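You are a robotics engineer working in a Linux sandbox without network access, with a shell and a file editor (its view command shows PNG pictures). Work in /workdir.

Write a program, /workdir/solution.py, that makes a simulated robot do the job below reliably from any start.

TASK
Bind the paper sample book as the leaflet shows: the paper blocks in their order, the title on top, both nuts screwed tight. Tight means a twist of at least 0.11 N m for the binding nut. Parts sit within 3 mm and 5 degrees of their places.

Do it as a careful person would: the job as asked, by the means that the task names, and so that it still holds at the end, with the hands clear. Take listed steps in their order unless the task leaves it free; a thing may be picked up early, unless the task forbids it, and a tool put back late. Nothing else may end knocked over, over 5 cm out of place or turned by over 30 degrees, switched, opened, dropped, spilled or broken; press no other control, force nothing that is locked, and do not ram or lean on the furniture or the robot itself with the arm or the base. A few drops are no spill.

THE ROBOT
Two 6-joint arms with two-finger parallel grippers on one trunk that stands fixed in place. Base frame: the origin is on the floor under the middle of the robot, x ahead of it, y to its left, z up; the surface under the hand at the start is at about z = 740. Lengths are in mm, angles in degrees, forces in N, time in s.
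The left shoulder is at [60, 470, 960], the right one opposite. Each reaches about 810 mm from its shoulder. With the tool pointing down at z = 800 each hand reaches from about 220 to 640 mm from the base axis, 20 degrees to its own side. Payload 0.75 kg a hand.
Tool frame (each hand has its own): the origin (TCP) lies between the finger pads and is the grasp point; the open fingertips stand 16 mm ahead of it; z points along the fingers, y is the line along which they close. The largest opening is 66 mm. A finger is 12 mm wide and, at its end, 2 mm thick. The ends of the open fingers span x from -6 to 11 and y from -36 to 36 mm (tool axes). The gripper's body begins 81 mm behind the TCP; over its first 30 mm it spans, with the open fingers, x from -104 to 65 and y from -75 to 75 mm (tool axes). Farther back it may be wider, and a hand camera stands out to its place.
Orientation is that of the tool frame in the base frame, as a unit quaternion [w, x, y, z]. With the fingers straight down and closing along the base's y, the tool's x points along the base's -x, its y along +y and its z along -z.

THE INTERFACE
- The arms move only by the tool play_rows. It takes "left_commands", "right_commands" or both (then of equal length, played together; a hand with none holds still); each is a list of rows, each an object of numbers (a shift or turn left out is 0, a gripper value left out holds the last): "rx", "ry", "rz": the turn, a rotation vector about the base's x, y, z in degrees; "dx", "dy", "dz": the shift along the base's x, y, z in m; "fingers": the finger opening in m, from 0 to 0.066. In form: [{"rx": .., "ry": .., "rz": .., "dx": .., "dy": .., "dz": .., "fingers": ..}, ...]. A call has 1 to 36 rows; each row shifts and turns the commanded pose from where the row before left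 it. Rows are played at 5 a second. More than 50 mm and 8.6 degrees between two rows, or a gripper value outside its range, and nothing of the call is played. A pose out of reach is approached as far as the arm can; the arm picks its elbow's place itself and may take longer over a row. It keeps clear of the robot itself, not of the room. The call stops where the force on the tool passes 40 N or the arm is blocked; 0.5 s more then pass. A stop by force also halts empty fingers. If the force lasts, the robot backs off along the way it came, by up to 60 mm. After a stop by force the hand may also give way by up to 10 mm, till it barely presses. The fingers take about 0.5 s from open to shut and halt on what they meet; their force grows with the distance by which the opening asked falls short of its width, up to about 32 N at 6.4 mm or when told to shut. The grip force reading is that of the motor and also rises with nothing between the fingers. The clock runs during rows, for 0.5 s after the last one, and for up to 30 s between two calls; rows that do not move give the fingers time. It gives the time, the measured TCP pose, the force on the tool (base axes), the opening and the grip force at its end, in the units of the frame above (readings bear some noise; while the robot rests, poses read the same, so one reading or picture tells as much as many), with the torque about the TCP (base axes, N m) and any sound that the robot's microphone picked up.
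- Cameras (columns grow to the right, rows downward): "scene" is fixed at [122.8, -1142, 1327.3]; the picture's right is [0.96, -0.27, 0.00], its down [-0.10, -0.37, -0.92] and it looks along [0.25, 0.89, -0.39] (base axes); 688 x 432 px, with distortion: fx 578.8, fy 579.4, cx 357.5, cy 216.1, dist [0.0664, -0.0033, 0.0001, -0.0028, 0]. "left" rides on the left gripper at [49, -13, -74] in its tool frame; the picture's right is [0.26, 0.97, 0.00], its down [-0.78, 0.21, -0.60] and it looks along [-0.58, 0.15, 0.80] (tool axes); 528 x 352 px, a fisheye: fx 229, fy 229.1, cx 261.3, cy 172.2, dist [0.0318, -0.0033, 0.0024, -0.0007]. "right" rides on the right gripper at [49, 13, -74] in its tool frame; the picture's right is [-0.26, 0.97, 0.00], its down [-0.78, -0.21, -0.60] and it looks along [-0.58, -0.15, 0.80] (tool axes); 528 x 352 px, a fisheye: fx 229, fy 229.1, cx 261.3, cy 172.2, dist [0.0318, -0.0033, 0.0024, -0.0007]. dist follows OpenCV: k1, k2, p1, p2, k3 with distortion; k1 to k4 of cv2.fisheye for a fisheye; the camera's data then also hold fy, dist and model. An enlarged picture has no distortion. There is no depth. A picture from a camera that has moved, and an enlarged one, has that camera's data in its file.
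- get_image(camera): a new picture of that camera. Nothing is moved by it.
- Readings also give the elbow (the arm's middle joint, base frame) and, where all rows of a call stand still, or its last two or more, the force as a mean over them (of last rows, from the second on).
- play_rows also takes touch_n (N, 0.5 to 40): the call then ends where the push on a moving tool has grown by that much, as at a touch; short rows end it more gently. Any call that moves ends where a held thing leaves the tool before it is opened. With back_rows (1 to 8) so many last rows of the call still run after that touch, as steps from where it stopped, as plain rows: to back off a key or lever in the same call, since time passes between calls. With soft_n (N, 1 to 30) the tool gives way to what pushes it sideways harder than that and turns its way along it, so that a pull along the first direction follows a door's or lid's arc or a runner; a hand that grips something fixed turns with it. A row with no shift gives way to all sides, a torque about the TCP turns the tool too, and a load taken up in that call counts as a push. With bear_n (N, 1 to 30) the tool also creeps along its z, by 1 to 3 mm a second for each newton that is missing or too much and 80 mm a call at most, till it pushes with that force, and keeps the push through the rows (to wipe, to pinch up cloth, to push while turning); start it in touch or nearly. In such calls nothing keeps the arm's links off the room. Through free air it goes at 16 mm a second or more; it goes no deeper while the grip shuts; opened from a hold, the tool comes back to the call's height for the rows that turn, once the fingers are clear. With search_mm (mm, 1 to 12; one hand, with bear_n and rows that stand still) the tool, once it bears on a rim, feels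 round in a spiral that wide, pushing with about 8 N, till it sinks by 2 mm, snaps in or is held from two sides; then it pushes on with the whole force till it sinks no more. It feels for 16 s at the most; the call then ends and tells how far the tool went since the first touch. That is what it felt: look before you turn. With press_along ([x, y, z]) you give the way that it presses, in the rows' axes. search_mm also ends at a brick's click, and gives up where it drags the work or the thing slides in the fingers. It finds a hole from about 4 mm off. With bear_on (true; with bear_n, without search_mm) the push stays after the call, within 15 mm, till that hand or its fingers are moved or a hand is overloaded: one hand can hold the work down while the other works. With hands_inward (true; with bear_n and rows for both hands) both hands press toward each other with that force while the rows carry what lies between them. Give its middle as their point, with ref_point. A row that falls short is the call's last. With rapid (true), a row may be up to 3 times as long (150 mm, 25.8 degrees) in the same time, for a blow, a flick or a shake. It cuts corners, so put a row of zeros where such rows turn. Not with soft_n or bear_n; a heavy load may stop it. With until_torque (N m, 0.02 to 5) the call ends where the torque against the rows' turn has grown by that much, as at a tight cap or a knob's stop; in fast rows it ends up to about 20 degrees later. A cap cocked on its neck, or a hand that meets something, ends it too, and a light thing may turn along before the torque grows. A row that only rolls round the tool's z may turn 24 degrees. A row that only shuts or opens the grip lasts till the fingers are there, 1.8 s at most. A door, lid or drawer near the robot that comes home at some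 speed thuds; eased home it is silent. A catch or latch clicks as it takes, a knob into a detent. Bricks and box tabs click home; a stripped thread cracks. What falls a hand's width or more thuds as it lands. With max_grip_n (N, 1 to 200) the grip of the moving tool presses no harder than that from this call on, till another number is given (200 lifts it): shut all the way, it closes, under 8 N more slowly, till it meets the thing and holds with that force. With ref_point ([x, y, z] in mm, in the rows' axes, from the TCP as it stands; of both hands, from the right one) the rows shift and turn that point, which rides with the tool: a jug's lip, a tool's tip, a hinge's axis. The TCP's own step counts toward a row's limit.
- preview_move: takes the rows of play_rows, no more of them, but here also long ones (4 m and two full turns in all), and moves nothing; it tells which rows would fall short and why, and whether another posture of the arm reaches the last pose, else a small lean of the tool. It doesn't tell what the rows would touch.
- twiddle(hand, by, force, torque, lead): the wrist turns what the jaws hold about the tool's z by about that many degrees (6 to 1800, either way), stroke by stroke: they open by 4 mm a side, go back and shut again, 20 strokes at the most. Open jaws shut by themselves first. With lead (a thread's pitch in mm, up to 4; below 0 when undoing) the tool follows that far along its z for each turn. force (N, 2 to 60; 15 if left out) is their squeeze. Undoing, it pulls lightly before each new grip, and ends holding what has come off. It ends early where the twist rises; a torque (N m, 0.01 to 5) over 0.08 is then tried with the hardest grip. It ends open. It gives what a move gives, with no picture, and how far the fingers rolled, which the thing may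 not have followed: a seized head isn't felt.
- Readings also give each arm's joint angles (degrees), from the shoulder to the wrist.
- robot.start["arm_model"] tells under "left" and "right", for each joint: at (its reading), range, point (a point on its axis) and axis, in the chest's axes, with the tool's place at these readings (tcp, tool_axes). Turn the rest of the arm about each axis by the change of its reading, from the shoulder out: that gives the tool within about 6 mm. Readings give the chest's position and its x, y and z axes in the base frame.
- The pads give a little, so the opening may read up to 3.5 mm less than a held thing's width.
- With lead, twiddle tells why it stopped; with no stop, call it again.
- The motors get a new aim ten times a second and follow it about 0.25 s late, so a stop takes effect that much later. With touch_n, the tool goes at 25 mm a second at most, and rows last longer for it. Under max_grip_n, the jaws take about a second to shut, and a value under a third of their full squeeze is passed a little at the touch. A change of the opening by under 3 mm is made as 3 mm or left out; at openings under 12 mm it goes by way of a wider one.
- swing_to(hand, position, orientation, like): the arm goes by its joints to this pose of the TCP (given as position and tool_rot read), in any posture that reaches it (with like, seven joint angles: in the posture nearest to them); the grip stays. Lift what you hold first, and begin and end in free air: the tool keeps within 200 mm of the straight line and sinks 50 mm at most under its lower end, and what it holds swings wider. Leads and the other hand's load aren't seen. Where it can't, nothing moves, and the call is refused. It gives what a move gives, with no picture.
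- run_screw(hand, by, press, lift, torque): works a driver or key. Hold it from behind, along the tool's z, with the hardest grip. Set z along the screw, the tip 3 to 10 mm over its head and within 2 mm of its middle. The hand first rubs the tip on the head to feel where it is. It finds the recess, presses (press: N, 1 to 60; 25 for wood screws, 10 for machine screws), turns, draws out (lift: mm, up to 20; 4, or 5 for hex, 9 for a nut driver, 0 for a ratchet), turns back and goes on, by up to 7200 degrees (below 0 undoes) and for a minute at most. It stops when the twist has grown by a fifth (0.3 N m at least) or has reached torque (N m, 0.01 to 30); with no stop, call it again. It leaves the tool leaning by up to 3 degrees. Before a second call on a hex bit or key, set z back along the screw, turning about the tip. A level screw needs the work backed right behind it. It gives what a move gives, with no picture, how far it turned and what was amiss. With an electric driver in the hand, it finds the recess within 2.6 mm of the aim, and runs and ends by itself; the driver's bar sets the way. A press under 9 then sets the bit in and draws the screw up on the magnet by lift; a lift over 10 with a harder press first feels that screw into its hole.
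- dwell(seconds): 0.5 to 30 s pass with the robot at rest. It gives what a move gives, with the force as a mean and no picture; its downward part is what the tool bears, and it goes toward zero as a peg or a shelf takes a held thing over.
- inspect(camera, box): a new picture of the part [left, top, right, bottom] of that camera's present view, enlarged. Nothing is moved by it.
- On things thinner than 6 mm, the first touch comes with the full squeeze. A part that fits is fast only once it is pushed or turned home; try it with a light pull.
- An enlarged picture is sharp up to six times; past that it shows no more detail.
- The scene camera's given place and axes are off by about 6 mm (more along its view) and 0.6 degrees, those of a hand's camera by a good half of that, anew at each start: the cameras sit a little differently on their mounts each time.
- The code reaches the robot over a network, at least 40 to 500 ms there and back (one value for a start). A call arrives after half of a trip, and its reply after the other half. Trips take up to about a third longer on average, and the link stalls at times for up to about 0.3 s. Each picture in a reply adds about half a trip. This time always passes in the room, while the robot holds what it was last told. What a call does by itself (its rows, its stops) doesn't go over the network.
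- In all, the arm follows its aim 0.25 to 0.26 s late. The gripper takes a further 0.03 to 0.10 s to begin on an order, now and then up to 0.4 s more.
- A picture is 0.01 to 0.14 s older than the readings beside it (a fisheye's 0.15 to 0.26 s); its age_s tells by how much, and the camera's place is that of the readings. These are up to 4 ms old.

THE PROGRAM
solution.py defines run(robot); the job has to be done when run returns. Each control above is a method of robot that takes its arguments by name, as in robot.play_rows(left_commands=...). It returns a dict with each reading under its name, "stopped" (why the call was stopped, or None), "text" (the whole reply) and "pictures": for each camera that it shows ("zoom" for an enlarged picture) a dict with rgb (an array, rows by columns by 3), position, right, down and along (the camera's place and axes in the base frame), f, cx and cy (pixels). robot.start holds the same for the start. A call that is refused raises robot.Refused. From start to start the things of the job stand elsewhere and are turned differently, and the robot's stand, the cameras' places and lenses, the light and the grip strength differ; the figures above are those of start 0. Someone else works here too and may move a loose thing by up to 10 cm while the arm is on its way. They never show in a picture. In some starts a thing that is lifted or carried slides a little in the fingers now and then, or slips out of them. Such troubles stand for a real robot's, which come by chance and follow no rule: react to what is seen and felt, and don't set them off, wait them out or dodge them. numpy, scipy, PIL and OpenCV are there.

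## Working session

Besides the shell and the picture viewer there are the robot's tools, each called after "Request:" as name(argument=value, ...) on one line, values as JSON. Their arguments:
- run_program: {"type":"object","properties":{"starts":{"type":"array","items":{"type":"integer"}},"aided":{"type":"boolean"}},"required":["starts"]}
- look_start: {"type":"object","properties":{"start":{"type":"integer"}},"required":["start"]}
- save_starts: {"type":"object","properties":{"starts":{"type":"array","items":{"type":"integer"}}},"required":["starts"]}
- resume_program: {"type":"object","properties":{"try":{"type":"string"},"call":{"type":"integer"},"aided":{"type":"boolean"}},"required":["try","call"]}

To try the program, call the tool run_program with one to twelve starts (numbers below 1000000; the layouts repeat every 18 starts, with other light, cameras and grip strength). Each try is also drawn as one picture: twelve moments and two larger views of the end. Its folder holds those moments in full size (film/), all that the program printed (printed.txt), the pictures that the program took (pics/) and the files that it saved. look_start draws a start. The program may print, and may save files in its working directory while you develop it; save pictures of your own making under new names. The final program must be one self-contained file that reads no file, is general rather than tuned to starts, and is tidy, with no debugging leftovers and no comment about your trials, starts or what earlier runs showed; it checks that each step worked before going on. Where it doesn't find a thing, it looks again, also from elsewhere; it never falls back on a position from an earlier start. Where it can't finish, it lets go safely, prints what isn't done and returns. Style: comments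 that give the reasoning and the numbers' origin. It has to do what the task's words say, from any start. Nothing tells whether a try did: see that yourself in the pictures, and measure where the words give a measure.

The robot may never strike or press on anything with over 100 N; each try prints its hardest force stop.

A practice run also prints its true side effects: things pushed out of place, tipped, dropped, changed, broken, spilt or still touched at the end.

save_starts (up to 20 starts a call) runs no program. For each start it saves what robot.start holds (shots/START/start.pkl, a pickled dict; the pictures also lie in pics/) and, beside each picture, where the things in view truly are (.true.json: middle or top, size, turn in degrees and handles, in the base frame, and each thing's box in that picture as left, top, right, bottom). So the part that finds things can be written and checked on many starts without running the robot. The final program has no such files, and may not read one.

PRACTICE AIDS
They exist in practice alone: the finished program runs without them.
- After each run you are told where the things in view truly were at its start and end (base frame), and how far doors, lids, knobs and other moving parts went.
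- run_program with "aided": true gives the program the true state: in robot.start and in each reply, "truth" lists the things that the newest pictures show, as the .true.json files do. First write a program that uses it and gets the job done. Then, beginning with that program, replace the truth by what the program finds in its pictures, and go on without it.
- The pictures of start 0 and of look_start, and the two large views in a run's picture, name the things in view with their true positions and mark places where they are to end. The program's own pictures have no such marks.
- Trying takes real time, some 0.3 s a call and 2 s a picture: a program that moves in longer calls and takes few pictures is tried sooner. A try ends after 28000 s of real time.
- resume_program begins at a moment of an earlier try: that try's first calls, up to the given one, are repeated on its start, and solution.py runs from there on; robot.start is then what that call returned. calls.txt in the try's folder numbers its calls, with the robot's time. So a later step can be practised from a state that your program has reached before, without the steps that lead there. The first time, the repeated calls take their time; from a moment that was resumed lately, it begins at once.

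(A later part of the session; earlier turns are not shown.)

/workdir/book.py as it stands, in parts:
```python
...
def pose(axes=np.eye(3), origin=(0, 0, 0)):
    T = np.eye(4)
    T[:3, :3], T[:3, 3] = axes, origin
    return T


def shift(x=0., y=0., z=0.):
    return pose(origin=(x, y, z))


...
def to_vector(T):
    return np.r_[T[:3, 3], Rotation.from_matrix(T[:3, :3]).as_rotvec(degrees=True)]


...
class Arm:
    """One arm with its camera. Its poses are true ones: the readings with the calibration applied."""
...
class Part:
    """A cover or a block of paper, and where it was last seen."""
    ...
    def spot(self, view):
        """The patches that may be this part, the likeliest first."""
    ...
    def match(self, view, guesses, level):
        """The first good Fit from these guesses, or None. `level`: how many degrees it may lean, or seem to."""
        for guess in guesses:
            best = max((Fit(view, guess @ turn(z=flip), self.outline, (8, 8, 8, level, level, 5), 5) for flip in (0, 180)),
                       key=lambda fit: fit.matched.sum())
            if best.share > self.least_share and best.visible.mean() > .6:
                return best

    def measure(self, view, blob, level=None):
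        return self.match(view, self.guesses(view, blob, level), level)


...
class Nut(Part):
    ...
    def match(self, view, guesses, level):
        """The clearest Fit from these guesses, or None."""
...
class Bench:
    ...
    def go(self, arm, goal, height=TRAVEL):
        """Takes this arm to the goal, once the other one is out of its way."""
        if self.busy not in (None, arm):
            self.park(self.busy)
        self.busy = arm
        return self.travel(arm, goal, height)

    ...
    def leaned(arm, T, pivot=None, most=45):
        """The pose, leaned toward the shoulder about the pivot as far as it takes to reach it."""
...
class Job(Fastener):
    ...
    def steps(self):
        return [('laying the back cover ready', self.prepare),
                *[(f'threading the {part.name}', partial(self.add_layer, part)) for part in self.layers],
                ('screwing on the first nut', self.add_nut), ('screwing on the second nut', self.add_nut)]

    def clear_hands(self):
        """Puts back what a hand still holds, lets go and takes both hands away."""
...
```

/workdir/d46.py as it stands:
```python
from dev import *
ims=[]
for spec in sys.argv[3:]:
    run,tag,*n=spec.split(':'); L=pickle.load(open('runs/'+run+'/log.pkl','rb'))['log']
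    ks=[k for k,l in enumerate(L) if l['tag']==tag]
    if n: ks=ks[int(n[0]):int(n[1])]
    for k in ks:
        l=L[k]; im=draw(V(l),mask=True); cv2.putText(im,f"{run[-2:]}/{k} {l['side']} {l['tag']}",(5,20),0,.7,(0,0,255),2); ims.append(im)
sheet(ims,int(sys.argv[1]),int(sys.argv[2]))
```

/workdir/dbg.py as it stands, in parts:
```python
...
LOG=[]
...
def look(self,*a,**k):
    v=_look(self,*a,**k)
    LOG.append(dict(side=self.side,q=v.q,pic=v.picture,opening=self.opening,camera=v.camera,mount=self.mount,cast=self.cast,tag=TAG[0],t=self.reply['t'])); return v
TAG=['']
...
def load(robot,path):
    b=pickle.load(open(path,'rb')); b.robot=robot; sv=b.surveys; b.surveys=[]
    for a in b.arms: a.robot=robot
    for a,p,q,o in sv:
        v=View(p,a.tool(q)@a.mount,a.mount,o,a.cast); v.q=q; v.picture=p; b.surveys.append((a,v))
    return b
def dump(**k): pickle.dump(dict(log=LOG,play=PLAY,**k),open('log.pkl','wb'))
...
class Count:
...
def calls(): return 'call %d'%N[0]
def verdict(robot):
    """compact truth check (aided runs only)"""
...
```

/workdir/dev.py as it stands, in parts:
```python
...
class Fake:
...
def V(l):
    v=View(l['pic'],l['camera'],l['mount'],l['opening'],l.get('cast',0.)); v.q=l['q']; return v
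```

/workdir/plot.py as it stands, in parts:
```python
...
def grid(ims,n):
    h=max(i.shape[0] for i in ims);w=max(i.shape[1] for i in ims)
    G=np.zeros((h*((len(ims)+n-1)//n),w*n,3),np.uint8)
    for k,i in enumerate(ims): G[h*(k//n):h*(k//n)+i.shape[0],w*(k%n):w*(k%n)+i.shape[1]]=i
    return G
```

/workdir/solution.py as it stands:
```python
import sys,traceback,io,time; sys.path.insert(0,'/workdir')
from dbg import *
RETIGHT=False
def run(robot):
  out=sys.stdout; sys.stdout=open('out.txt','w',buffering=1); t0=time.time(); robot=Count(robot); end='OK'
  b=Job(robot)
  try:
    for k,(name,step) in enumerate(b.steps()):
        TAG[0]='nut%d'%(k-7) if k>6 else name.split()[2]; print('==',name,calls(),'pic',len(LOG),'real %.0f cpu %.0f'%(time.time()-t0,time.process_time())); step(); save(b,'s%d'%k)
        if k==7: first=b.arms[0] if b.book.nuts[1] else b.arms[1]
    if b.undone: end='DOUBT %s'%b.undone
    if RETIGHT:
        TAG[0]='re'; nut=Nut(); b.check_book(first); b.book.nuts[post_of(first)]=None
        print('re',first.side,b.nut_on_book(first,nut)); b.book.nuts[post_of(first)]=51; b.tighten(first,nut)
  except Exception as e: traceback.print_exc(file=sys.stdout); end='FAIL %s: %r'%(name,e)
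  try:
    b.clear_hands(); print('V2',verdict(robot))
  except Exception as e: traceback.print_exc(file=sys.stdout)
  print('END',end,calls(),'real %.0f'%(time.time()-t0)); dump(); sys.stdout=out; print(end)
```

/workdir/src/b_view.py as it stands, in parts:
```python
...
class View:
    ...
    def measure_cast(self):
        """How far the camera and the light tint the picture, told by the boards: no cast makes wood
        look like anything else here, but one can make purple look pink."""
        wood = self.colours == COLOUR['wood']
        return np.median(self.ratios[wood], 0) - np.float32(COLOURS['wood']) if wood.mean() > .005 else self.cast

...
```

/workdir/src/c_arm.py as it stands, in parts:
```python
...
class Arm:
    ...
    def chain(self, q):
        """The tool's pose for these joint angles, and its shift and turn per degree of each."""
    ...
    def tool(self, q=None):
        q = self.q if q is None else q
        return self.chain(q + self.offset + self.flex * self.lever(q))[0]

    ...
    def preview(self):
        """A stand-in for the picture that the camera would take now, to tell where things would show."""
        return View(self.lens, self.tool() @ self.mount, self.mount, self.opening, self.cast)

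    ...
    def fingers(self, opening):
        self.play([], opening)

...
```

```bash
cd /workdir && export OMP_NUM_THREADS=1; cat > d49.py <<'E'
from dev import *
pal=np.uint8([(0,0,0),(128,0,128),(255,100,0),(0,200,0),(255,255,255),(180,120,255),(0,230,230),(60,120,200),(120,160,120),(80,90,80),(140,100,80)])
ims=[]
for s,side,c in((926,'left','pink'),(958,'left','white')):
    st=pickle.load(open(f'shots/{s}/start.pkl','rb')); a=Arm(Fake(st),side); cast=a.cast
    ims.append(a.preview().rgb[:,:,::-1].copy())
    for use in(0,1):
        a.cast=cast*use; v=a.preview(); p=Part(c,c,124.8,57.8,8)
        print(s,[(bl.centre.round(),round(bl.length),round(bl.width),bl.area,round(bl.grounded,2),round(bl.contrast,2),bl.whole) for bl in p.spot(v)]); ims.append(pal[v.colours])
# 47
L=pickle.load(open('runs/043_start47/log.pkl','rb'))['log']
cast=V(L[0]).measure_cast(); print(cast)
p=Part('front cover','purple',127,60,3)
for k in(0,11,13,15,16):
    L[k]['cast']=cast; v=V(L[k]); fs=[p.measure(v,b,4) for b in p.spot(v)[:2]]; print(k,[(round(f.share,2),round(f.visible.mean(),2)) if f else None for f in fs])
    if k in(0,15,16): ims.append(pal[v.colours])
cv2.imwrite('view/a.png',grid(ims,3))
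for run,st,ks in (('043_start40','s5',(56,58,60)),('043_start44','s3',(46,48,50))):
    b=pickle.load(open(f'runs/{run}/{st}.pkl','rb')); L=pickle.load(open(f'runs/{run}/log.pkl','rb'))['log']; bk=b.book
    for k in ks:
        v=V(L[k]); f=bk.measure(v,bk.spot(v)[0],1); g=bk.match(v,[bk.pose],1); print(run,k,f and (f.share,to_vector(f.pose)),g and g.share)
L=pickle.load(open('runs/042_start34/log.pkl','rb'))['log']; p=Part('white block','white',124.8,57.8,8)
for k in (51,53,55,57):
    v=V(L[k]); t=time.time(); f=p.measure(v,p.spot(v)[0],12); print(k,f and (f.share,to_vector(f.pose)),time.time()-t)
E
python d49.py
```

```text
926 [(array([ 341., -179.]), 128, 61, 7503, np.float64(0.89), np.float64(1.0), np.True_)]
926 [(array([ 341., -179.]), 129, 62, 7524, np.float64(0.98), np.float64(1.0), np.False_)]
958 [(array([395., 288.]), 124, 58, 7040, np.float64(1.0), np.float64(1.87), np.True_)]
958 [(array([395., 288.]), 126, 61, 7620, np.float64(1.0), np.float64(1.75), np.False_)]
[ 0.04 -0.07]
0 [(np.float64(1.0), np.float64(1.0))]
11 [(np.float64(0.89), np.float64(1.0))]
13 [None]
15 [(np.float64(1.0), np.float64(0.73))]
16 [(np.float64(1.0), np.float64(1.0))]
043_start40 56 (np.float64(0.8367346938775511), array([274.23,  -3.92, 742.67,   0.46,   0.08, -89.86])) 0.8367346938775511
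043_start40 58 (np.float64(0.826530612244898), array([274.43,  -4.13, 742.59,   0.66,  -0.14, -89.79])) 0.8418367346938775
043_start40 60 (np.float64(0.8418367346938775), array([274.35,  -4.34, 742.53,   0.42,   0.06, -89.8 ])) 0.8469387755102041
043_start44 46 (np.float64(0.8163265306122449), array([323.54,  14.36, 741.76,   0.27,  -0.52, -89.41])) 0.8163265306122449
043_start44 48 (np.float64(0.8214285714285714), array([323.26,  14.09, 741.82,   0.25,  -0.57, -89.4 ])) 0.8163265306122449
043_start44 50 (np.float64(0.8112244897959183), array([323.65,  14.31, 741.83,   0.32,  -0.52, -89.41])) 0.8112244897959183
51 (np.float64(1.0), array([499.54, 385.21, 755.98,  -0.12,   0.06, -92.45])) 0.0591893196105957
53 (np.float64(1.0), array([499.03, 385.28, 755.04,  -0.07,   0.05, -92.5 ])) 0.06064009666442871
55 (np.float64(1.0), array([499.61, 385.31, 755.84,  -0.15,   0.11, -92.46])) 0.04835700988769531
57 (np.float64(1.0), array([499.75, 385.43, 755.96,  -0.13,   0.07, -92.45])) 0.04746603965759277
```

View /workdir/view/a.png

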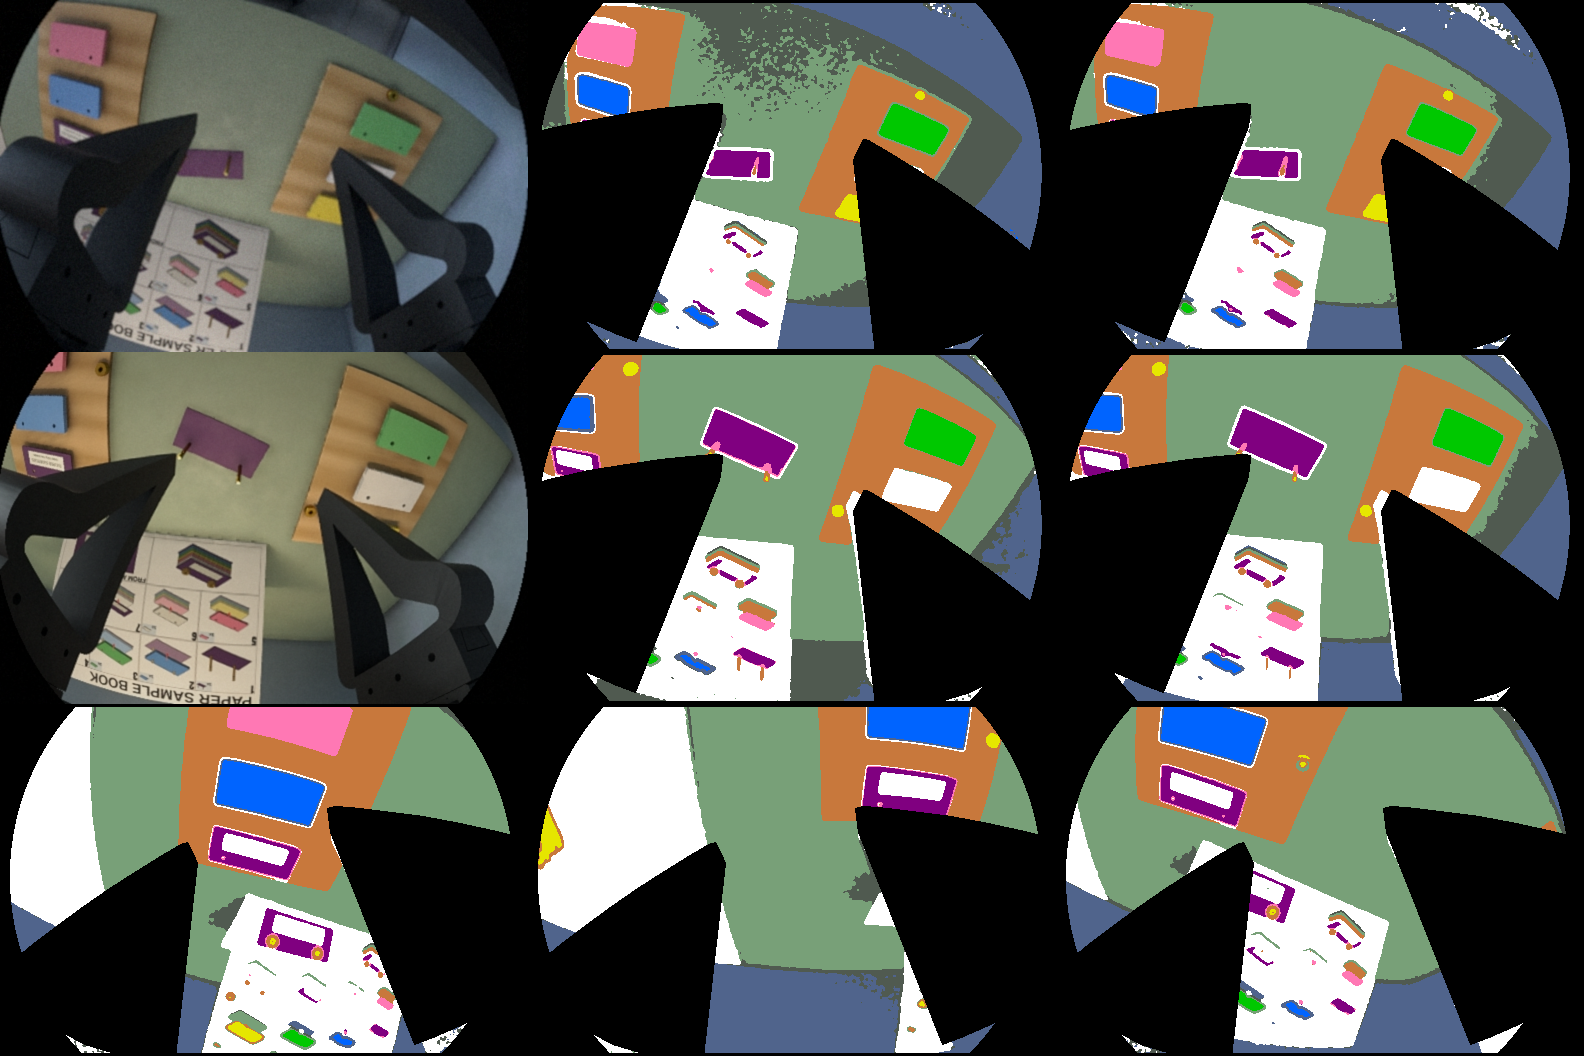

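```bash
cd /workdir; cat > drv_drop.py <<'E'
import sys,traceback,io,time; sys.path.insert(0,'/workdir')
from dbg import *
def run(robot):
  out=sys.stdout; sys.stdout=open('out.txt','w',buffering=1); t0=time.time(); robot=Count(robot); end='OK'
  b=Job(robot)
  rng=np.random.default_rng(int(abs(robot.start['left_position'][0]*10+robot.start['right_position'][1]*7)))
  names=[p.name for p in b.layers]
  drops={names[k]:float(rng.choice([0,0,20,40,60,85])) for k in (rng.integers(0,2),rng.integers(2,4),rng.integers(4,6))}
  drops['nut']=float(rng.choice([0,0,15,30]))
  print(drops); go=b.go; said=[]
  def go2(arm,goal,*a):
    if arm.load and arm.load.name in drops and np.linalg.norm(goal[:2,3]-b.book.pose[:2,3])<110 and arm.load is not b.book:
        d=drops.pop(arm.load.name); v=(arm.tool()-goal)[:3,3]*(1,1,0); said.append('%s@%d'%(arm.load.name[:4],d))
        go(arm,b.leaned(arm,shift(*v/np.linalg.norm(v)*d)@goal),*a); print('  DROP',arm.load.name,d)
        arm.fingers(66); arm.fingers(66); print('  V',verdict(robot)); arm.look(); arm.fingers(0)
    return go(arm,goal,*a)
  b.go=go2; b.tighten=lambda *a:None
  try:
    for k,(name,step) in enumerate(b.steps()[:8]):
        TAG[0]='nut%d'%(k-7) if k>6 else name.split()[2]; print('==',name,calls(),'pic',len(LOG),'real %.0f cpu %.0f'%(time.time()-t0,time.process_time())); step()
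  except Exception as e: traceback.print_exc(file=sys.stdout); end='FAIL %s: %r'%(name,e)
  try:
    b.clear_hands(); print('V2',verdict(robot))
  except Exception as e: traceback.print_exc(file=sys.stdout)
  print('END',end,calls(),'real %.0f'%(time.time()-t0)); dump(); sys.stdout=out; print(said,end)
E
cp drv_drop.py solution.py
```

```text
(no output)
```

Request:
run_program(starts=[40,42,44,47,34,21,25,33,35,19,38,41], aided=true)

```text
start 40: the program ran to its end; ended at 542 s after 331 calls; force stops 0; side effects: none; picture: runs/048_start40/film.png
truly, at the start (base frame, mm): back cover middle [412.0, 30.0, 768.0], turned -102.0 degrees; blue paper block middle [399.0, -279.0, 760.0], turned -90.0 degrees; green paper block middle [305.0, 299.0, 760.0], turned -84.0 degrees; yellow paper block middle [494.0, 320.0, 760.0], turned -87.0 degrees; pink paper block middle [304.0, -281.0, 760.0], turned -90.0 degrees; white paper block middle [399.0, 309.0, 760.0], turned -84.0 degrees; front cover middle [494.0, -277.0, 757.0], turned -92.0 degrees; binding nut middle [479.0, 193.0, 753.0], turned 4.0 degrees; binding nut middle [330.0, -154.0, 753.0], turned 28.0 degrees; cover board middle [389.0, -269.0, 748.0], turned -89.0 degrees; paper board middle [390.0, 298.0, 748.0], turned -84.0 degrees
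truly, at the end (base frame, mm): back cover middle [326.0, 1.0, 768.0], turned -91.0 degrees; blue paper block middle [325.0, 1.0, 747.0], turned -91.0 degrees; green paper block middle [326.0, 0.0, 755.0], turned -90.0 degrees; yellow paper block middle [283.0, 2.0, 756.0], turned -90.0 degrees; pink paper block middle [304.0, -281.0, 760.0], turned -90.0 degrees; white paper block middle [399.0, 309.0, 760.0], turned -84.0 degrees; front cover middle [494.0, -277.0, 757.0], turned -92.0 degrees; binding nut middle [479.0, 193.0, 753.0], turned 4.0 degrees; binding nut middle [330.0, -154.0, 753.0], turned 28.0 degrees; paper board middle [390.0, 298.0, 748.0], turned -84.0 degrees; cover board middle [389.0, -269.0, 748.0], turned -89.0 degrees
['blue@0', 'yell@0'] FAIL threading the yellow block: Trouble('the left arm cannot reach [280.  12. 848.]')

start 42: the program ran to its end; ended at 296 s after 175 calls; force stops 0; side effects: none; picture: runs/048_start42/film.png
truly, at the start (base frame, mm): back cover middle [402.0, 112.0, 768.0], turned -82.0 degrees; blue paper block middle [380.0, -255.0, 760.0], turned -95.0 degrees; green paper block middle [289.0, 402.0, 760.0], turned -85.0 degrees; yellow paper block middle [478.0, 420.0, 760.0], turned -88.0 degrees; pink paper block middle [285.0, -248.0, 760.0], turned -95.0 degrees; white paper block middle [384.0, 411.0, 760.0], turned -85.0 degrees; front cover middle [475.0, -261.0, 757.0], turned -97.0 degrees; binding nut middle [284.0, 279.0, 753.0], turned 177.0 degrees; binding nut middle [397.0, -115.0, 750.0], turned -171.0 degrees; cover board middle [371.0, -244.0, 748.0], turned -94.0 degrees; sample book leaflet middle [658.0, 120.0, 873.0], turned -88.0 degrees; paper board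 middle [375.0, 400.0, 748.0], turned -84.0 degrees
truly, at the end (base frame, mm): back cover middle [294.0, -4.0, 768.0], turned -91.0 degrees; blue paper block middle [252.0, -43.0, 746.0], turned -92.0 degrees; green paper block middle [289.0, 402.0, 760.0], turned -85.0 degrees; yellow paper block middle [478.0, 420.0, 760.0], turned -88.0 degrees; pink paper block middle [285.0, -248.0, 760.0], turned -95.0 degrees; white paper block middle [384.0, 411.0, 760.0], turned -85.0 degrees; front cover middle [475.0, -261.0, 757.0], turned -97.0 degrees; binding nut middle [284.0, 279.0, 753.0], turned 177.0 degrees; binding nut middle [397.0, -115.0, 750.0], turned -171.0 degrees; paper board middle [375.0, 400.0, 748.0], turned -84.0 degrees; cover board middle [371.0, -244.0, 748.0], turned -94.0 degrees
['blue@85'] FAIL threading the blue block: Trouble('the blue block cannot be picked up')

start 44: the program ran to its end; ended at 530 s after 303 calls; force stops 1, the hardest at 40 N; side effects: none; picture: runs/048_start44/film.png
truly, at the start (base frame, mm): back cover middle [522.0, 68.0, 768.0], turned 104.0 degrees; blue paper block middle [440.0, -204.0, 760.0], turned -94.0 degrees; green paper block middle [356.0, 339.0, 760.0], turned -89.0 degrees; yellow paper block middle [546.0, 343.0, 760.0], turned -92.0 degrees; pink paper block middle [345.0, -198.0, 760.0], turned -95.0 degrees; white paper block middle [451.0, 341.0, 760.0], turned -89.0 degrees; front cover middle [535.0, -209.0, 757.0], turned -97.0 degrees; binding nut middle [298.0, 319.0, 753.0], turned 136.0 degrees; binding nut middle [530.0, -80.0, 753.0], turned -46.0 degrees; cover board middle [431.0, -193.0, 748.0], turned -94.0 degrees; paper board middle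 [441.0, 331.0, 748.0], turned -89.0 degrees
truly, at the end (base frame, mm): back cover middle [378.0, 57.0, 768.0], turned -78.0 degrees; blue paper block middle [378.0, 56.0, 747.0], turned -78.0 degrees; green paper block middle [373.0, 9.0, 755.0], turned -86.0 degrees; yellow paper block middle [546.0, 343.0, 760.0], turned -92.0 degrees; pink paper block middle [345.0, -198.0, 760.0], turned -95.0 degrees; white paper block middle [451.0, 341.0, 760.0], turned -89.0 degrees; front cover middle [535.0, -209.0, 757.0], turned -97.0 degrees; binding nut middle [298.0, 319.0, 753.0], turned 136.0 degrees; binding nut middle [530.0, -80.0, 753.0], turned -46.0 degrees; paper board middle [441.0, 331.0, 748.0], turned -89.0 degrees; cover board middle [431.0, -193.0, 748.0], turned -94.0 degrees
['gree@0'] FAIL threading the green block: Trouble('the book is nowhere to be seen')

start 47: the program ran to its end; ended at 651 s after 393 calls; force stops 0; side effects: none; picture: runs/048_start47/film.png
truly, at the start (base frame, mm): back cover middle [544.0, 170.0, 768.0], turned 121.0 degrees; blue paper block middle [547.0, -208.0, 760.0], turned -86.0 degrees; green paper block middle [432.0, 447.0, 760.0], turned -91.0 degrees; yellow paper block middle [622.0, 446.0, 760.0], turned -94.0 degrees; pink paper block middle [452.0, -217.0, 760.0], turned -86.0 degrees; white paper block middle [527.0, 446.0, 760.0], turned -90.0 degrees; front cover middle [642.0, -199.0, 757.0], turned -88.0 degrees; binding nut middle [638.0, 325.0, 753.0], turned -2.0 degrees; binding nut middle [544.0, -91.0, 753.0], turned 151.0 degrees; cover board middle [536.0, -199.0, 748.0], turned -85.0 degrees; paper board middle [517.0, 436.0, 748.0], turned -90.0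 degrees
truly, at the end (base frame, mm): back cover middle [417.0, -1.0, 768.0], turned -92.0 degrees; blue paper block middle [417.0, -1.0, 747.0], turned -92.0 degrees; green paper block middle [418.0, -1.0, 755.0], turned -92.0 degrees; yellow paper block middle [418.0, -1.0, 763.0], turned -92.0 degrees; pink paper block middle [418.0, -1.0, 771.0], turned -92.0 degrees; white paper block middle [417.0, -1.0, 779.0], turned -92.0 degrees; front cover middle [666.0, -192.0, 757.0], turned -85.0 degrees; binding nut middle [638.0, 325.0, 753.0], turned -2.0 degrees; binding nut middle [554.0, -89.0, 753.0], turned 153.0 degrees; paper board middle [517.0, 436.0, 748.0], turned -90.0 degrees; cover board middle [548.0, -198.0, 748.0], turned -83.0 degrees
['gree@20', 'yell@20'] FAIL threading the front cover: Trouble('the front cover is out of reach')

start 34: the program ran to its end; ended at 705 s after 345 calls; force stops 1, the hardest at 46 N; side effects: none; picture: runs/048_start34/film.png
truly, at the start (base frame, mm): back cover middle [531.0, 120.0, 768.0], turned -124.0 degrees; blue paper block middle [497.0, -251.0, 760.0], turned -95.0 degrees; green paper block middle [406.0, 387.0, 760.0], turned -93.0 degrees; yellow paper block middle [596.0, 379.0, 760.0], turned -96.0 degrees; pink paper block middle [402.0, -244.0, 760.0], turned -95.0 degrees; white paper block middle [501.0, 383.0, 760.0], turned -93.0 degrees; front cover middle [592.0, -259.0, 757.0], turned -97.0 degrees; binding nut middle [581.0, 470.0, 753.0], turned 82.0 degrees; binding nut middle [459.0, -151.0, 753.0], turned 139.0 degrees; paper board middle [490.0, 373.0, 748.0], turned -92.0 degrees; cover board middle [488.0, -241.0, 748.0], turned -94.0 degrees
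truly, at the end (base frame, mm): back cover middle [382.0, 6.0, 768.0], turned -84.0 degrees; blue paper block middle [381.0, 7.0, 747.0], turned -85.0 degrees; green paper block middle [382.0, 7.0, 755.0], turned -85.0 degrees; yellow paper block middle [367.0, -17.0, 763.0], turned -75.0 degrees; pink paper block middle [403.0, -244.0, 760.0], turned -95.0 degrees; white paper block middle [501.0, 383.0, 760.0], turned -93.0 degrees; front cover middle [592.0, -259.0, 757.0], turned -97.0 degrees; binding nut middle [581.0, 470.0, 753.0], turned 82.0 degrees; binding nut middle [459.0, -151.0, 753.0], turned 139.0 degrees; paper board middle [490.0, 373.0, 748.0], turned -92.0 degrees; cover board middle [488.0, -241.0, 748.0], turned -94.0 degrees
['gree@0', 'yell@0'] FAIL threading the yellow block: Trouble('the book cannot be measured')

start 21: the program ran to its end; ended at 923 s after 541 calls; force stops 1, the hardest at 41 N; side effects: none; picture: runs/048_start21/film.png
truly, at the start (base frame, mm): back cover middle [473.0, 32.0, 768.0], turned -122.0 degrees; blue paper block middle [389.0, -266.0, 760.0], turned -96.0 degrees; green paper block middle [297.0, 345.0, 760.0], turned -81.0 degrees; yellow paper block middle [484.0, 376.0, 760.0], turned -84.0 degrees; pink paper block middle [294.0, -258.0, 760.0], turned -96.0 degrees; white paper block middle [391.0, 361.0, 760.0], turned -81.0 degrees; front cover middle [483.0, -274.0, 757.0], turned -98.0 degrees; binding nut middle [528.0, 284.0, 753.0], turned 88.0 degrees; binding nut middle [344.0, -175.0, 753.0], turned -98.0 degrees; cover board middle [379.0, -255.0, 748.0], turned -95.0 degrees; paper board middle [382.0, 349.0, 748.0], turned -81.0 degrees; sample book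 leaflet middle [700.0, -61.0, 873.0], turned -92.0 degrees
truly, at the end (base frame, mm): back cover middle [317.0, 21.0, 768.0], turned -89.0 degrees; blue paper block middle [317.0, 20.0, 747.0], turned -89.0 degrees; green paper block middle [318.0, 21.0, 755.0], turned -88.0 degrees; yellow paper block middle [317.0, 21.0, 763.0], turned -88.0 degrees; pink paper block middle [317.0, 21.0, 771.0], turned -88.0 degrees; white paper block middle [317.0, 21.0, 779.0], turned -88.0 degrees; front cover middle [317.0, 21.0, 784.0], turned -88.0 degrees; binding nut middle [528.0, 284.0, 753.0], turned 88.0 degrees; binding nut middle [336.0, -19.0, 797.0], turned -64.0 degrees; paper board middle [382.0, 349.0, 748.0], turned -81.0 degrees; cover board middle [379.0, -255.0, 748.0], turned -95.0 degrees
['blue@60', 'pink@60', 'whit@40', 'nut@30'] OK

start 25: the program ran to its end; ended at 339 s after 154 calls; force stops 0; side effects: none; picture: runs/048_start25/film.png
truly, at the start (base frame, mm): back cover middle [472.0, 18.0, 768.0], turned -60.0 degrees; blue paper block middle [442.0, -268.0, 760.0], turned -89.0 degrees; green paper block middle [347.0, 361.0, 760.0], turned -91.0 degrees; yellow paper block middle [537.0, 361.0, 760.0], turned -93.0 degrees; pink paper block middle [347.0, -270.0, 760.0], turned -90.0 degrees; white paper block middle [442.0, 361.0, 760.0], turned -90.0 degrees; front cover middle [537.0, -266.0, 757.0], turned -92.0 degrees; binding nut middle [416.0, 233.0, 753.0], turned 147.0 degrees; binding nut middle [419.0, -367.0, 753.0], turned -123.0 degrees; cover board middle [432.0, -258.0, 748.0], turned -89.0 degrees; paper board middle [432.0, 351.0, 748.0], turned -90.0 degrees
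truly, at the end (base frame, mm): back cover middle [321.0, 0.0, 768.0], turned -90.0 degrees; blue paper block middle [275.0, -46.0, 746.0], turned -87.0 degrees; green paper block middle [347.0, 361.0, 760.0], turned -91.0 degrees; yellow paper block middle [537.0, 361.0, 760.0], turned -93.0 degrees; pink paper block middle [347.0, -270.0, 760.0], turned -90.0 degrees; white paper block middle [442.0, 361.0, 760.0], turned -90.0 degrees; front cover middle [537.0, -266.0, 757.0], turned -92.0 degrees; binding nut middle [416.0, 233.0, 753.0], turned 147.0 degrees; binding nut middle [419.0, -367.0, 753.0], turned -123.0 degrees; paper board middle [432.0, 351.0, 748.0], turned -90.0 degrees; cover board middle [432.0, -258.0, 748.0], turned -89.0 degrees
['blue@85'] FAIL threading the blue block: Trouble('the blue block is nowhere to be seen')

start 33: the program ran to its end; ended at 298 s after 160 calls; force stops 0; side effects: none; picture: runs/048_start33/film.png
truly, at the start (base frame, mm): back cover middle [568.0, 21.0, 768.0], turned 85.0 degrees; blue paper block middle [501.0, -242.0, 760.0], turned -92.0 degrees; green paper block middle [380.0, 333.0, 760.0], turned -89.0 degrees; yellow paper block middle [570.0, 339.0, 760.0], turned -91.0 degrees; pink paper block middle [406.0, -240.0, 760.0], turned -92.0 degrees; white paper block middle [475.0, 336.0, 760.0], turned -88.0 degrees; front cover middle [596.0, -244.0, 757.0], turned -94.0 degrees; binding nut middle [467.0, 238.0, 753.0], turned -166.0 degrees; binding nut middle [632.0, -147.0, 753.0], turned -57.0 degrees; cover board middle [491.0, -232.0, 748.0], turned -91.0 degrees; paper board middle [465.0, 326.0, 748.0], turned -88.0 degrees
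truly, at the end (base frame, mm): back cover middle [368.0, -2.0, 768.0], turned -90.0 degrees; blue paper block middle [391.0, -17.0, 784.0], turned -89.0 degrees; green paper block middle [380.0, 333.0, 760.0], turned -89.0 degrees; yellow paper block middle [570.0, 339.0, 760.0], turned -91.0 degrees; pink paper block middle [406.0, -240.0, 760.0], turned -92.0 degrees; white paper block middle [475.0, 336.0, 760.0], turned -88.0 degrees; front cover middle [596.0, -244.0, 757.0], turned -94.0 degrees; binding nut middle [467.0, 238.0, 753.0], turned -166.0 degrees; binding nut middle [632.0, -147.0, 753.0], turned -57.0 degrees; paper board middle [465.0, 326.0, 748.0], turned -88.0 degrees; cover board middle [491.0, -232.0, 748.0], turned -91.0 degrees
['blue@85'] FAIL threading the blue block: Trouble('the blue block is nowhere to be seen')

start 35: the program ran to its end; ended at 316 s after 141 calls; force stops 0; side effects: none; picture: runs/048_start35/film.png
truly, at the start (base frame, mm): back cover middle [485.0, 138.0, 768.0], turned 123.0 degrees; blue paper block middle [498.0, -187.0, 760.0], turned -93.0 degrees; green paper block middle [409.0, 401.0, 760.0], turned -91.0 degrees; yellow paper block middle [599.0, 400.0, 760.0], turned -94.0 degrees; pink paper block middle [403.0, -183.0, 760.0], turned -94.0 degrees; white paper block middle [504.0, 401.0, 760.0], turned -90.0 degrees; front cover middle [593.0, -191.0, 757.0], turned -96.0 degrees; binding nut middle [338.0, 411.0, 750.0], turned -170.0 degrees; binding nut middle [565.0, -92.0, 753.0], turned 25.0 degrees; cover board middle [489.0, -177.0, 748.0], turned -93.0 degrees; paper board middle [493.0, 391.0, 748.0], turned -90.0 degrees
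truly, at the end (base frame, mm): back cover middle [388.0, 28.0, 768.0], turned -85.0 degrees; blue paper block middle [383.0, 23.0, 769.0], turned -85.0 degrees; green paper block middle [409.0, 401.0, 760.0], turned -91.0 degrees; yellow paper block middle [599.0, 400.0, 760.0], turned -94.0 degrees; pink paper block middle [403.0, -183.0, 760.0], turned -94.0 degrees; white paper block middle [504.0, 401.0, 760.0], turned -90.0 degrees; front cover middle [593.0, -191.0, 757.0], turned -96.0 degrees; binding nut middle [338.0, 411.0, 750.0], turned -170.0 degrees; binding nut middle [565.0, -92.0, 753.0], turned 25.0 degrees; paper board middle [493.0, 391.0, 748.0], turned -90.0 degrees; cover board middle [489.0, -177.0, 748.0], turned -93.0 degrees
['blue@40'] FAIL threading the blue block: Trouble('the blue block is nowhere to be seen')

start 19: the program ran to its end; ended at 334 s after 191 calls; force stops 0; side effects: none; picture: runs/048_start19/film.png
truly, at the start (base frame, mm): back cover middle [487.0, 40.0, 768.0], turned -125.0 degrees; blue paper block middle [482.0, -239.0, 760.0], turned -90.0 degrees; green paper block middle [401.0, 361.0, 760.0], turned -92.0 degrees; yellow paper block middle [591.0, 355.0, 760.0], turned -95.0 degrees; pink paper block middle [387.0, -240.0, 760.0], turned -90.0 degrees; white paper block middle [496.0, 358.0, 760.0], turned -92.0 degrees; front cover middle [577.0, -238.0, 757.0], turned -92.0 degrees; binding nut middle [463.0, 214.0, 750.0], turned 179.0 degrees; binding nut middle [594.0, -119.0, 753.0], turned 71.0 degrees; cover board middle [472.0, -229.0, 748.0], turned -89.0 degrees; paper board middle [485.0, 348.0, 748.0], turned -92.0 degrees
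truly, at the end (base frame, mm): back cover middle [379.0, -3.0, 768.0], turned -91.0 degrees; blue paper block middle [367.0, 21.0, 747.0], turned -86.0 degrees; green paper block middle [401.0, 361.0, 760.0], turned -92.0 degrees; yellow paper block middle [591.0, 355.0, 760.0], turned -95.0 degrees; pink paper block middle [387.0, -240.0, 760.0], turned -90.0 degrees; white paper block middle [496.0, 358.0, 760.0], turned -92.0 degrees; front cover middle [577.0, -238.0, 757.0], turned -92.0 degrees; binding nut middle [463.0, 214.0, 750.0], turned 179.0 degrees; binding nut middle [594.0, -119.0, 753.0], turned 71.0 degrees; paper board middle [485.0, 348.0, 748.0], turned -92.0 degrees; cover board middle [472.0, -229.0, 748.0], turned -89.0 degrees
['blue@0'] FAIL threading the blue block: Trouble('the book is nowhere to be seen')

start 38: the program ran to its end; ended at 492 s after 265 calls; force stops 0; side effects: none; picture: runs/048_start38/film.png
truly, at the start (base frame, mm): back cover middle [536.0, 10.0, 768.0], turned 166.0 degrees; blue paper block middle [489.0, -280.0, 760.0], turned -95.0 degrees; green paper block middle [398.0, 357.0, 760.0], turned -98.0 degrees; yellow paper block middle [586.0, 332.0, 760.0], turned -101.0 degrees; pink paper block middle [395.0, -274.0, 760.0], turned -95.0 degrees; white paper block middle [492.0, 344.0, 760.0], turned -98.0 degrees; front cover middle [584.0, -287.0, 757.0], turned -97.0 degrees; binding nut middle [363.0, 219.0, 750.0], turned 0.0 degrees; binding nut middle [563.0, -153.0, 753.0], turned -33.0 degrees; cover board middle [480.0, -270.0, 748.0], turned -94.0 degrees
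truly, at the end (base frame, mm): back cover middle [368.0, 0.0, 768.0], turned -90.0 degrees; blue paper block middle [368.0, -1.0, 747.0], turned -90.0 degrees; green paper block middle [367.0, 0.0, 755.0], turned -90.0 degrees; yellow paper block middle [363.0, 17.0, 782.0], turned -90.0 degrees; pink paper block middle [395.0, -274.0, 760.0], turned -95.0 degrees; white paper block middle [492.0, 344.0, 760.0], turned -98.0 degrees; front cover middle [584.0, -287.0, 757.0], turned -97.0 degrees; binding nut middle [363.0, 219.0, 750.0], turned 0.0 degrees; binding nut middle [563.0, -153.0, 753.0], turned -33.0 degrees; paper board middle [481.0, 336.0, 748.0], turned -97.0 degrees; cover board middle [480.0, -270.0, 748.0], turned -94.0 degrees
['blue@40', 'yell@60'] FAIL threading the yellow block: Trouble('the yellow block is nowhere to be seen')

start 41: the program ran to its end; ended at 528 s after 352 calls; force stops 0; side effects: none; picture: runs/048_start41/film.png
truly, at the start (base frame, mm): back cover middle [599.0, -39.0, 768.0], turned -14.0 degrees; blue paper block middle [540.0, -305.0, 760.0], turned -91.0 degrees; green paper block middle [443.0, 304.0, 760.0], turned -94.0 degrees; yellow paper block middle [633.0, 293.0, 760.0], turned -97.0 degrees; pink paper block middle [445.0, -305.0, 760.0], turned -91.0 degrees; white paper block middle [538.0, 299.0, 760.0], turned -93.0 degrees; front cover middle [635.0, -306.0, 757.0], turned -93.0 degrees; binding nut middle [469.0, 399.0, 753.0], turned -100.0 degrees; binding nut middle [442.0, -191.0, 753.0], turned -158.0 degrees; cover board middle [530.0, -295.0, 748.0], turned -90.0 degrees; paper board middle [528.0, 289.0, 748.0], turned -93.0 degrees
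truly, at the end (base frame, mm): back cover middle [413.0, -5.0, 768.0], turned -93.0 degrees; blue paper block middle [413.0, -5.0, 747.0], turned -93.0 degrees; green paper block middle [397.0, -8.0, 755.0], turned -90.0 degrees; yellow paper block middle [633.0, 293.0, 760.0], turned -97.0 degrees; pink paper block middle [445.0, -305.0, 760.0], turned -91.0 degrees; white paper block middle [538.0, 299.0, 760.0], turned -93.0 degrees; front cover middle [635.0, -306.0, 757.0], turned -93.0 degrees; binding nut middle [469.0, 399.0, 753.0], turned -100.0 degrees; binding nut middle [442.0, -191.0, 753.0], turned -158.0 degrees; paper board middle [528.0, 289.0, 748.0], turned -93.0 degrees; cover board middle [530.0, -295.0, 748.0], turned -90.0 degrees
['gree@20'] FAIL threading the green block: Trouble('the book is nowhere to be seen')
```

```bash
cd /workdir; export OMP_NUM_THREADS=1; cat > d50.py <<'E'
from dev import *
import glob,os
st=pickle.load(open('shots/0/start.pkl','rb')); A={s:Arm(Fake(st),s) for s in('left','right')}
for run in sorted(glob.glob('runs/0[34]*_start*')):
    if not os.path.exists(run+'/log.pkl'): continue
    D=pickle.load(open(run+'/log.pkl','rb')); P=D.get('play',[])
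    for k,p in enumerate(P):
        if p['stopped'] and 'held thing' in p['stopped'] and 't' in p:
            a=A[p['side']]; pos=lambda q:a.chain(q)[0][:3,3]
            j=k
            while j>0 and P[j]['n']>0: j-=1
            print(run[5:],p['tag'],p['stopped'][:18],'calls since grip',k-j,'t %.1f'%(p['t']-P[j]['t']),'from',pos(P[j]['q']).round(),'moved',(pos(p['q'])-pos(P[j]['q'])).round(),'to go %.0f'%np.linalg.norm(pos(p['qc'])-pos(p['q'])))
E
python d50.py; sed -n '/front cover/,$p' runs/048_start47/out.txt | cut -c1-200; python d46.py 5 330 048_start47:front
```

```text
033_start1 over stopped in row 6 ( calls since grip 5 t 15.8 from [383. -57. 803.] moved [ 15. -15.  -1.] to go 26
039_start13 nut0 stopped in row 7 ( calls since grip 172 t 254.6 from [ 323. -114.  822.] moved [ 16. 128. -21.] to go 19
039_start6 nut0 stopped in row 7 ( calls since grip 95 t 169.3 from [254.  66. 820.] moved [ 40. -25. -14.] to go 15
041_start15 nut0 stopped in row 1 ( calls since grip 176 t 229.1 from [380. -52. 790.] moved [-13.   6.  14.] to go 16
042_start27 nut0 stopped in row 2 ( calls since grip 199 t 329.7 from [351. -68. 789.] moved [-4. 37. 16.] to go 16
{'green block': 20.0, 'yellow block': 20.0, 'front cover': 60.0, 'nut': 15.0}
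== laying the back cover ready call 0 pic 0 real 0 cpu 0
  reconcile [0.18 2.18] [-0.04  0.11 -0.28  0.07  0.87]
== threading the blue block call 103 pic 36 real 259 cpu 12
  pick miss [ 2.1  -0.07  1.25  0.08 -0.54 -0.25]
  viewpoint [-32. -20.]
  held change [-0.03 -0.01 -0.46  0.1  -0.    0.03] share 1.00
  tips [-0.67 -0.24 -0.62 -0.12  0.05  0.24] share 0.90 0.99 vis 1.00
  lower 3.8 short 8/1.2 8/0.7 8/0.6 8/0.6 8/1.0 8/1.0 8/0.8 8/1.1 7/0.7 7/0.3 7/1.6 5/0.4 3/0.4 2/1.3 -0/0.5 -3/1.3 -4/0.2 -5/1.1 -11/2.3 -16/2.5 -19/2.2 -20/0.8 -25/1.8 -27/0.5 -33/2.2 -34/0.2 -39/1.
  gaps [0.55 0.79] off [-0.26 -0.68 -0.26 -0.72] shares 0.96 0.97 [417.27   5.15 741.13  -0.01   0.09 -89.82] tilt 0.3
== threading the green block call 161 pic 39 real 351 cpu 12
  pick miss [-1.3   0.1  -0.31  0.09  0.26 -0.1 ]
  viewpoint [ 32. -22.]
   [stopped 174 play_rows: stopped in row 8 (left hand): the held thing left the tool; the commanded pose is now the measured one]
  pick miss [-0.31  0.98  0.88  0.13  0.19  0.04]
  viewpoint [ 28. -22.]
  held change [ 0.65 -0.09  0.22  0.24 -0.28 -0.21] share 1.00
  tips [-0.63 -0.62 -0.63  0.04 -0.03 -0.13] share 0.94 0.97 vis 1.00
  lower 2.3 short 5/2.8 5/1.0 6/1.8 5/1.5 5/1.1 5/0.2 5/0.3 5/1.0 5/1.1 4/0.8 3/1.1 3/0.9 3/0.6 2/1.3 1/0.5 -0/0.8 -3/1.2 -5/2.2 -8/1.5 -11/0.8 -16/1.3 -21/2.7 -23/2.8 -27/1.9 -31/1.8 -35/2.1 -37/1.5 
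  gaps [0.39 0.19] off [0.23 0.42 0.23 0.55] shares 0.93 0.89 [415.23   7.57 740.8    0.    -0.03 -89.18] tilt 0.2
== threading the yellow block call 226 pic 45 real 476 cpu 14
  pick miss [-2.61 -0.33 -2.77 -0.06  0.67 -0.02]
  viewpoint [ 32. -22.]
  DROP yellow block 20.0
  V blu 0,0,7.0/0; gre 0,1,15.0/0; yel 14,-24,23.0/-2; pin 220,36,20.0/4; whi -443,111,20.0/0; fro 202,226,17.0/2; bin -322,222,13.0/88; bin 94,128,13.0/-119
  gaps [-0.07 -0.15] off [ 14.6  -26.15  14.66 -23.01] shares 1.00 0.51 [391.4   -6.89 740.8   -0.03   0.08 -90.93] tilt 1.1
  pick miss [ 0.17 -6.52 -8.92 -1.07  0.97 -1.6 ]
  viewpoint [-24. -20.]
  held change [ 0.98 -0.17 -0.33  0.38  0.08 -1.32] share 0.99
  no tips
  viewpoint [-16. -20.]
  held change [-0.03 -0.01 -0.05  0.08  0.11 -0.03] share 1.00
  tips [ 4.05 -1.05  0.35  0.52 -0.01 -1.63] share 0.95 0.96 vis 0.78
  lower 0.5 short 8/3.0 8/0.4 8/0.3 8/0.3 4/0.8 4/0.7 4/0.7 4/0.6 4/0.8 2/0.9 2/0.7 1/0.6 1/0.5 1/1.1 -0/0.5 -2/1.0 -5/1.8 -8/1.6 -11/1.2 -13/0.4 -14/0.4 -14/3.3S -14/7.4S -22/6.2 -27/3.6 -29/2.3 -34/
  gaps [0.11 1.18] off [-0.4  -0.32 -0.39 -0.05] shares 0.94 0.75 [413.8    3.93 742.09   0.     0.   -91.39] tilt 0.8
== threading the pink block call 300 pic 53 real 615 cpu 15
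  pick miss [-0.35 -0.51 -0.01 -0.18 -0.    0.02]
  viewpoint [-32. -18.]
  held change [ 0.33 -0.09 -2.69 -0.52 -0.14 -0.47] share 1.00
  tips [-0.71  0.54 -0.66 -0.1   0.    0.05] share 0.91 0.94 vis 1.00
  lower 0.3 short 6/3.0 6/0.6 7/0.6 6/0.4 5/0.8 5/0.8 2/0.4 0/0.2 -0/0.6 -3/0.3 -7/1.5 -11/1.5 -13/0.1 -17/1.5 -23/2.7 -25/2.5 -27/0.3 -29/0.5 push -0.6
  gaps [0.4 0.3] off [-0.32  0.03 -0.32  0.33] shares 0.95 0.85 [413.4    2.44 740.63   0.03   0.04 -90.84] tilt 0.2
== threading the white block call 335 pic 57 real 674 cpu 16
  pick miss [ 0.01 -0.6   0.71  0.11 -0.33 -0.28]
  viewpoint [ 32. -22.]
  held change [ 0.13 -0.06 -0.08  0.14  0.09 -0.26] share 1.00
  tips [-0.21 -0.34 -1.23  0.04  0.12  0.08] share 0.94 0.98 vis 1.00
  lower 2.6 short 6/3.0 6/0.7 6/0.6 6/0.5 6/0.2 2/0.8 2/0.5 2/1.4 1/0.3 0/0.2 -5/2.6 -8/1.3 -10/0.5 -13/0.8 -18/2.0 -18/1.0 -18/1.4 -19/1.5 push 8.7
  gaps [-0.33 -0.44] off [-0.21  0.51 -0.2  -0.5 ] shares 0.97 0.88 [415.89   3.36 741.37   0.02  -0.   -92.51] tilt 0.1
== threading the front cover call 371 pic 61 real 754 cpu 17
  pick miss [-4.75 -0.89 -4.99 -0.25  0.9   0.43]
Traceback (most recent call last):
  File "solution.py", line 20, in run
    TAG[0]='nut%d'%(k-7) if k>6 else name.split()[2]; print('==',name,calls(),'pic',len(LOG),'real %.0f cpu %.0f'%(time.time()-t0,time.process_time())); step()
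                                                                                                                                                         ~~~~^^
  File "/workdir/book.py", line 1229, in add_layer
    arm, grip = self.pick(part)
                ~~~~~~~~~^^^^^^
  File "/workdir/book.py", line 1102, in pick
    arm, grip = self.plan_grip(part)
                ~~~~~~~~~~~~~~^^^^^^
  File "/workdir/book.py", line 1088, in plan_grip
    raise Trouble(f'the {part.name} is out of reach')
book.Trouble: the front cover is out of reach
V2 blu 0,0,7.0/0; gre -0,1,15.0/0; yel -0,1,23.0/0; pin -0,1,31.0/0; whi 0,0,39.0/0; fro 182,256,17.0/7; bin -334,209,13.0/90; bin 83,140,13.0/-115
END FAIL threading the front cover: Trouble('the front cover is out of reach') call 393 real 803
```

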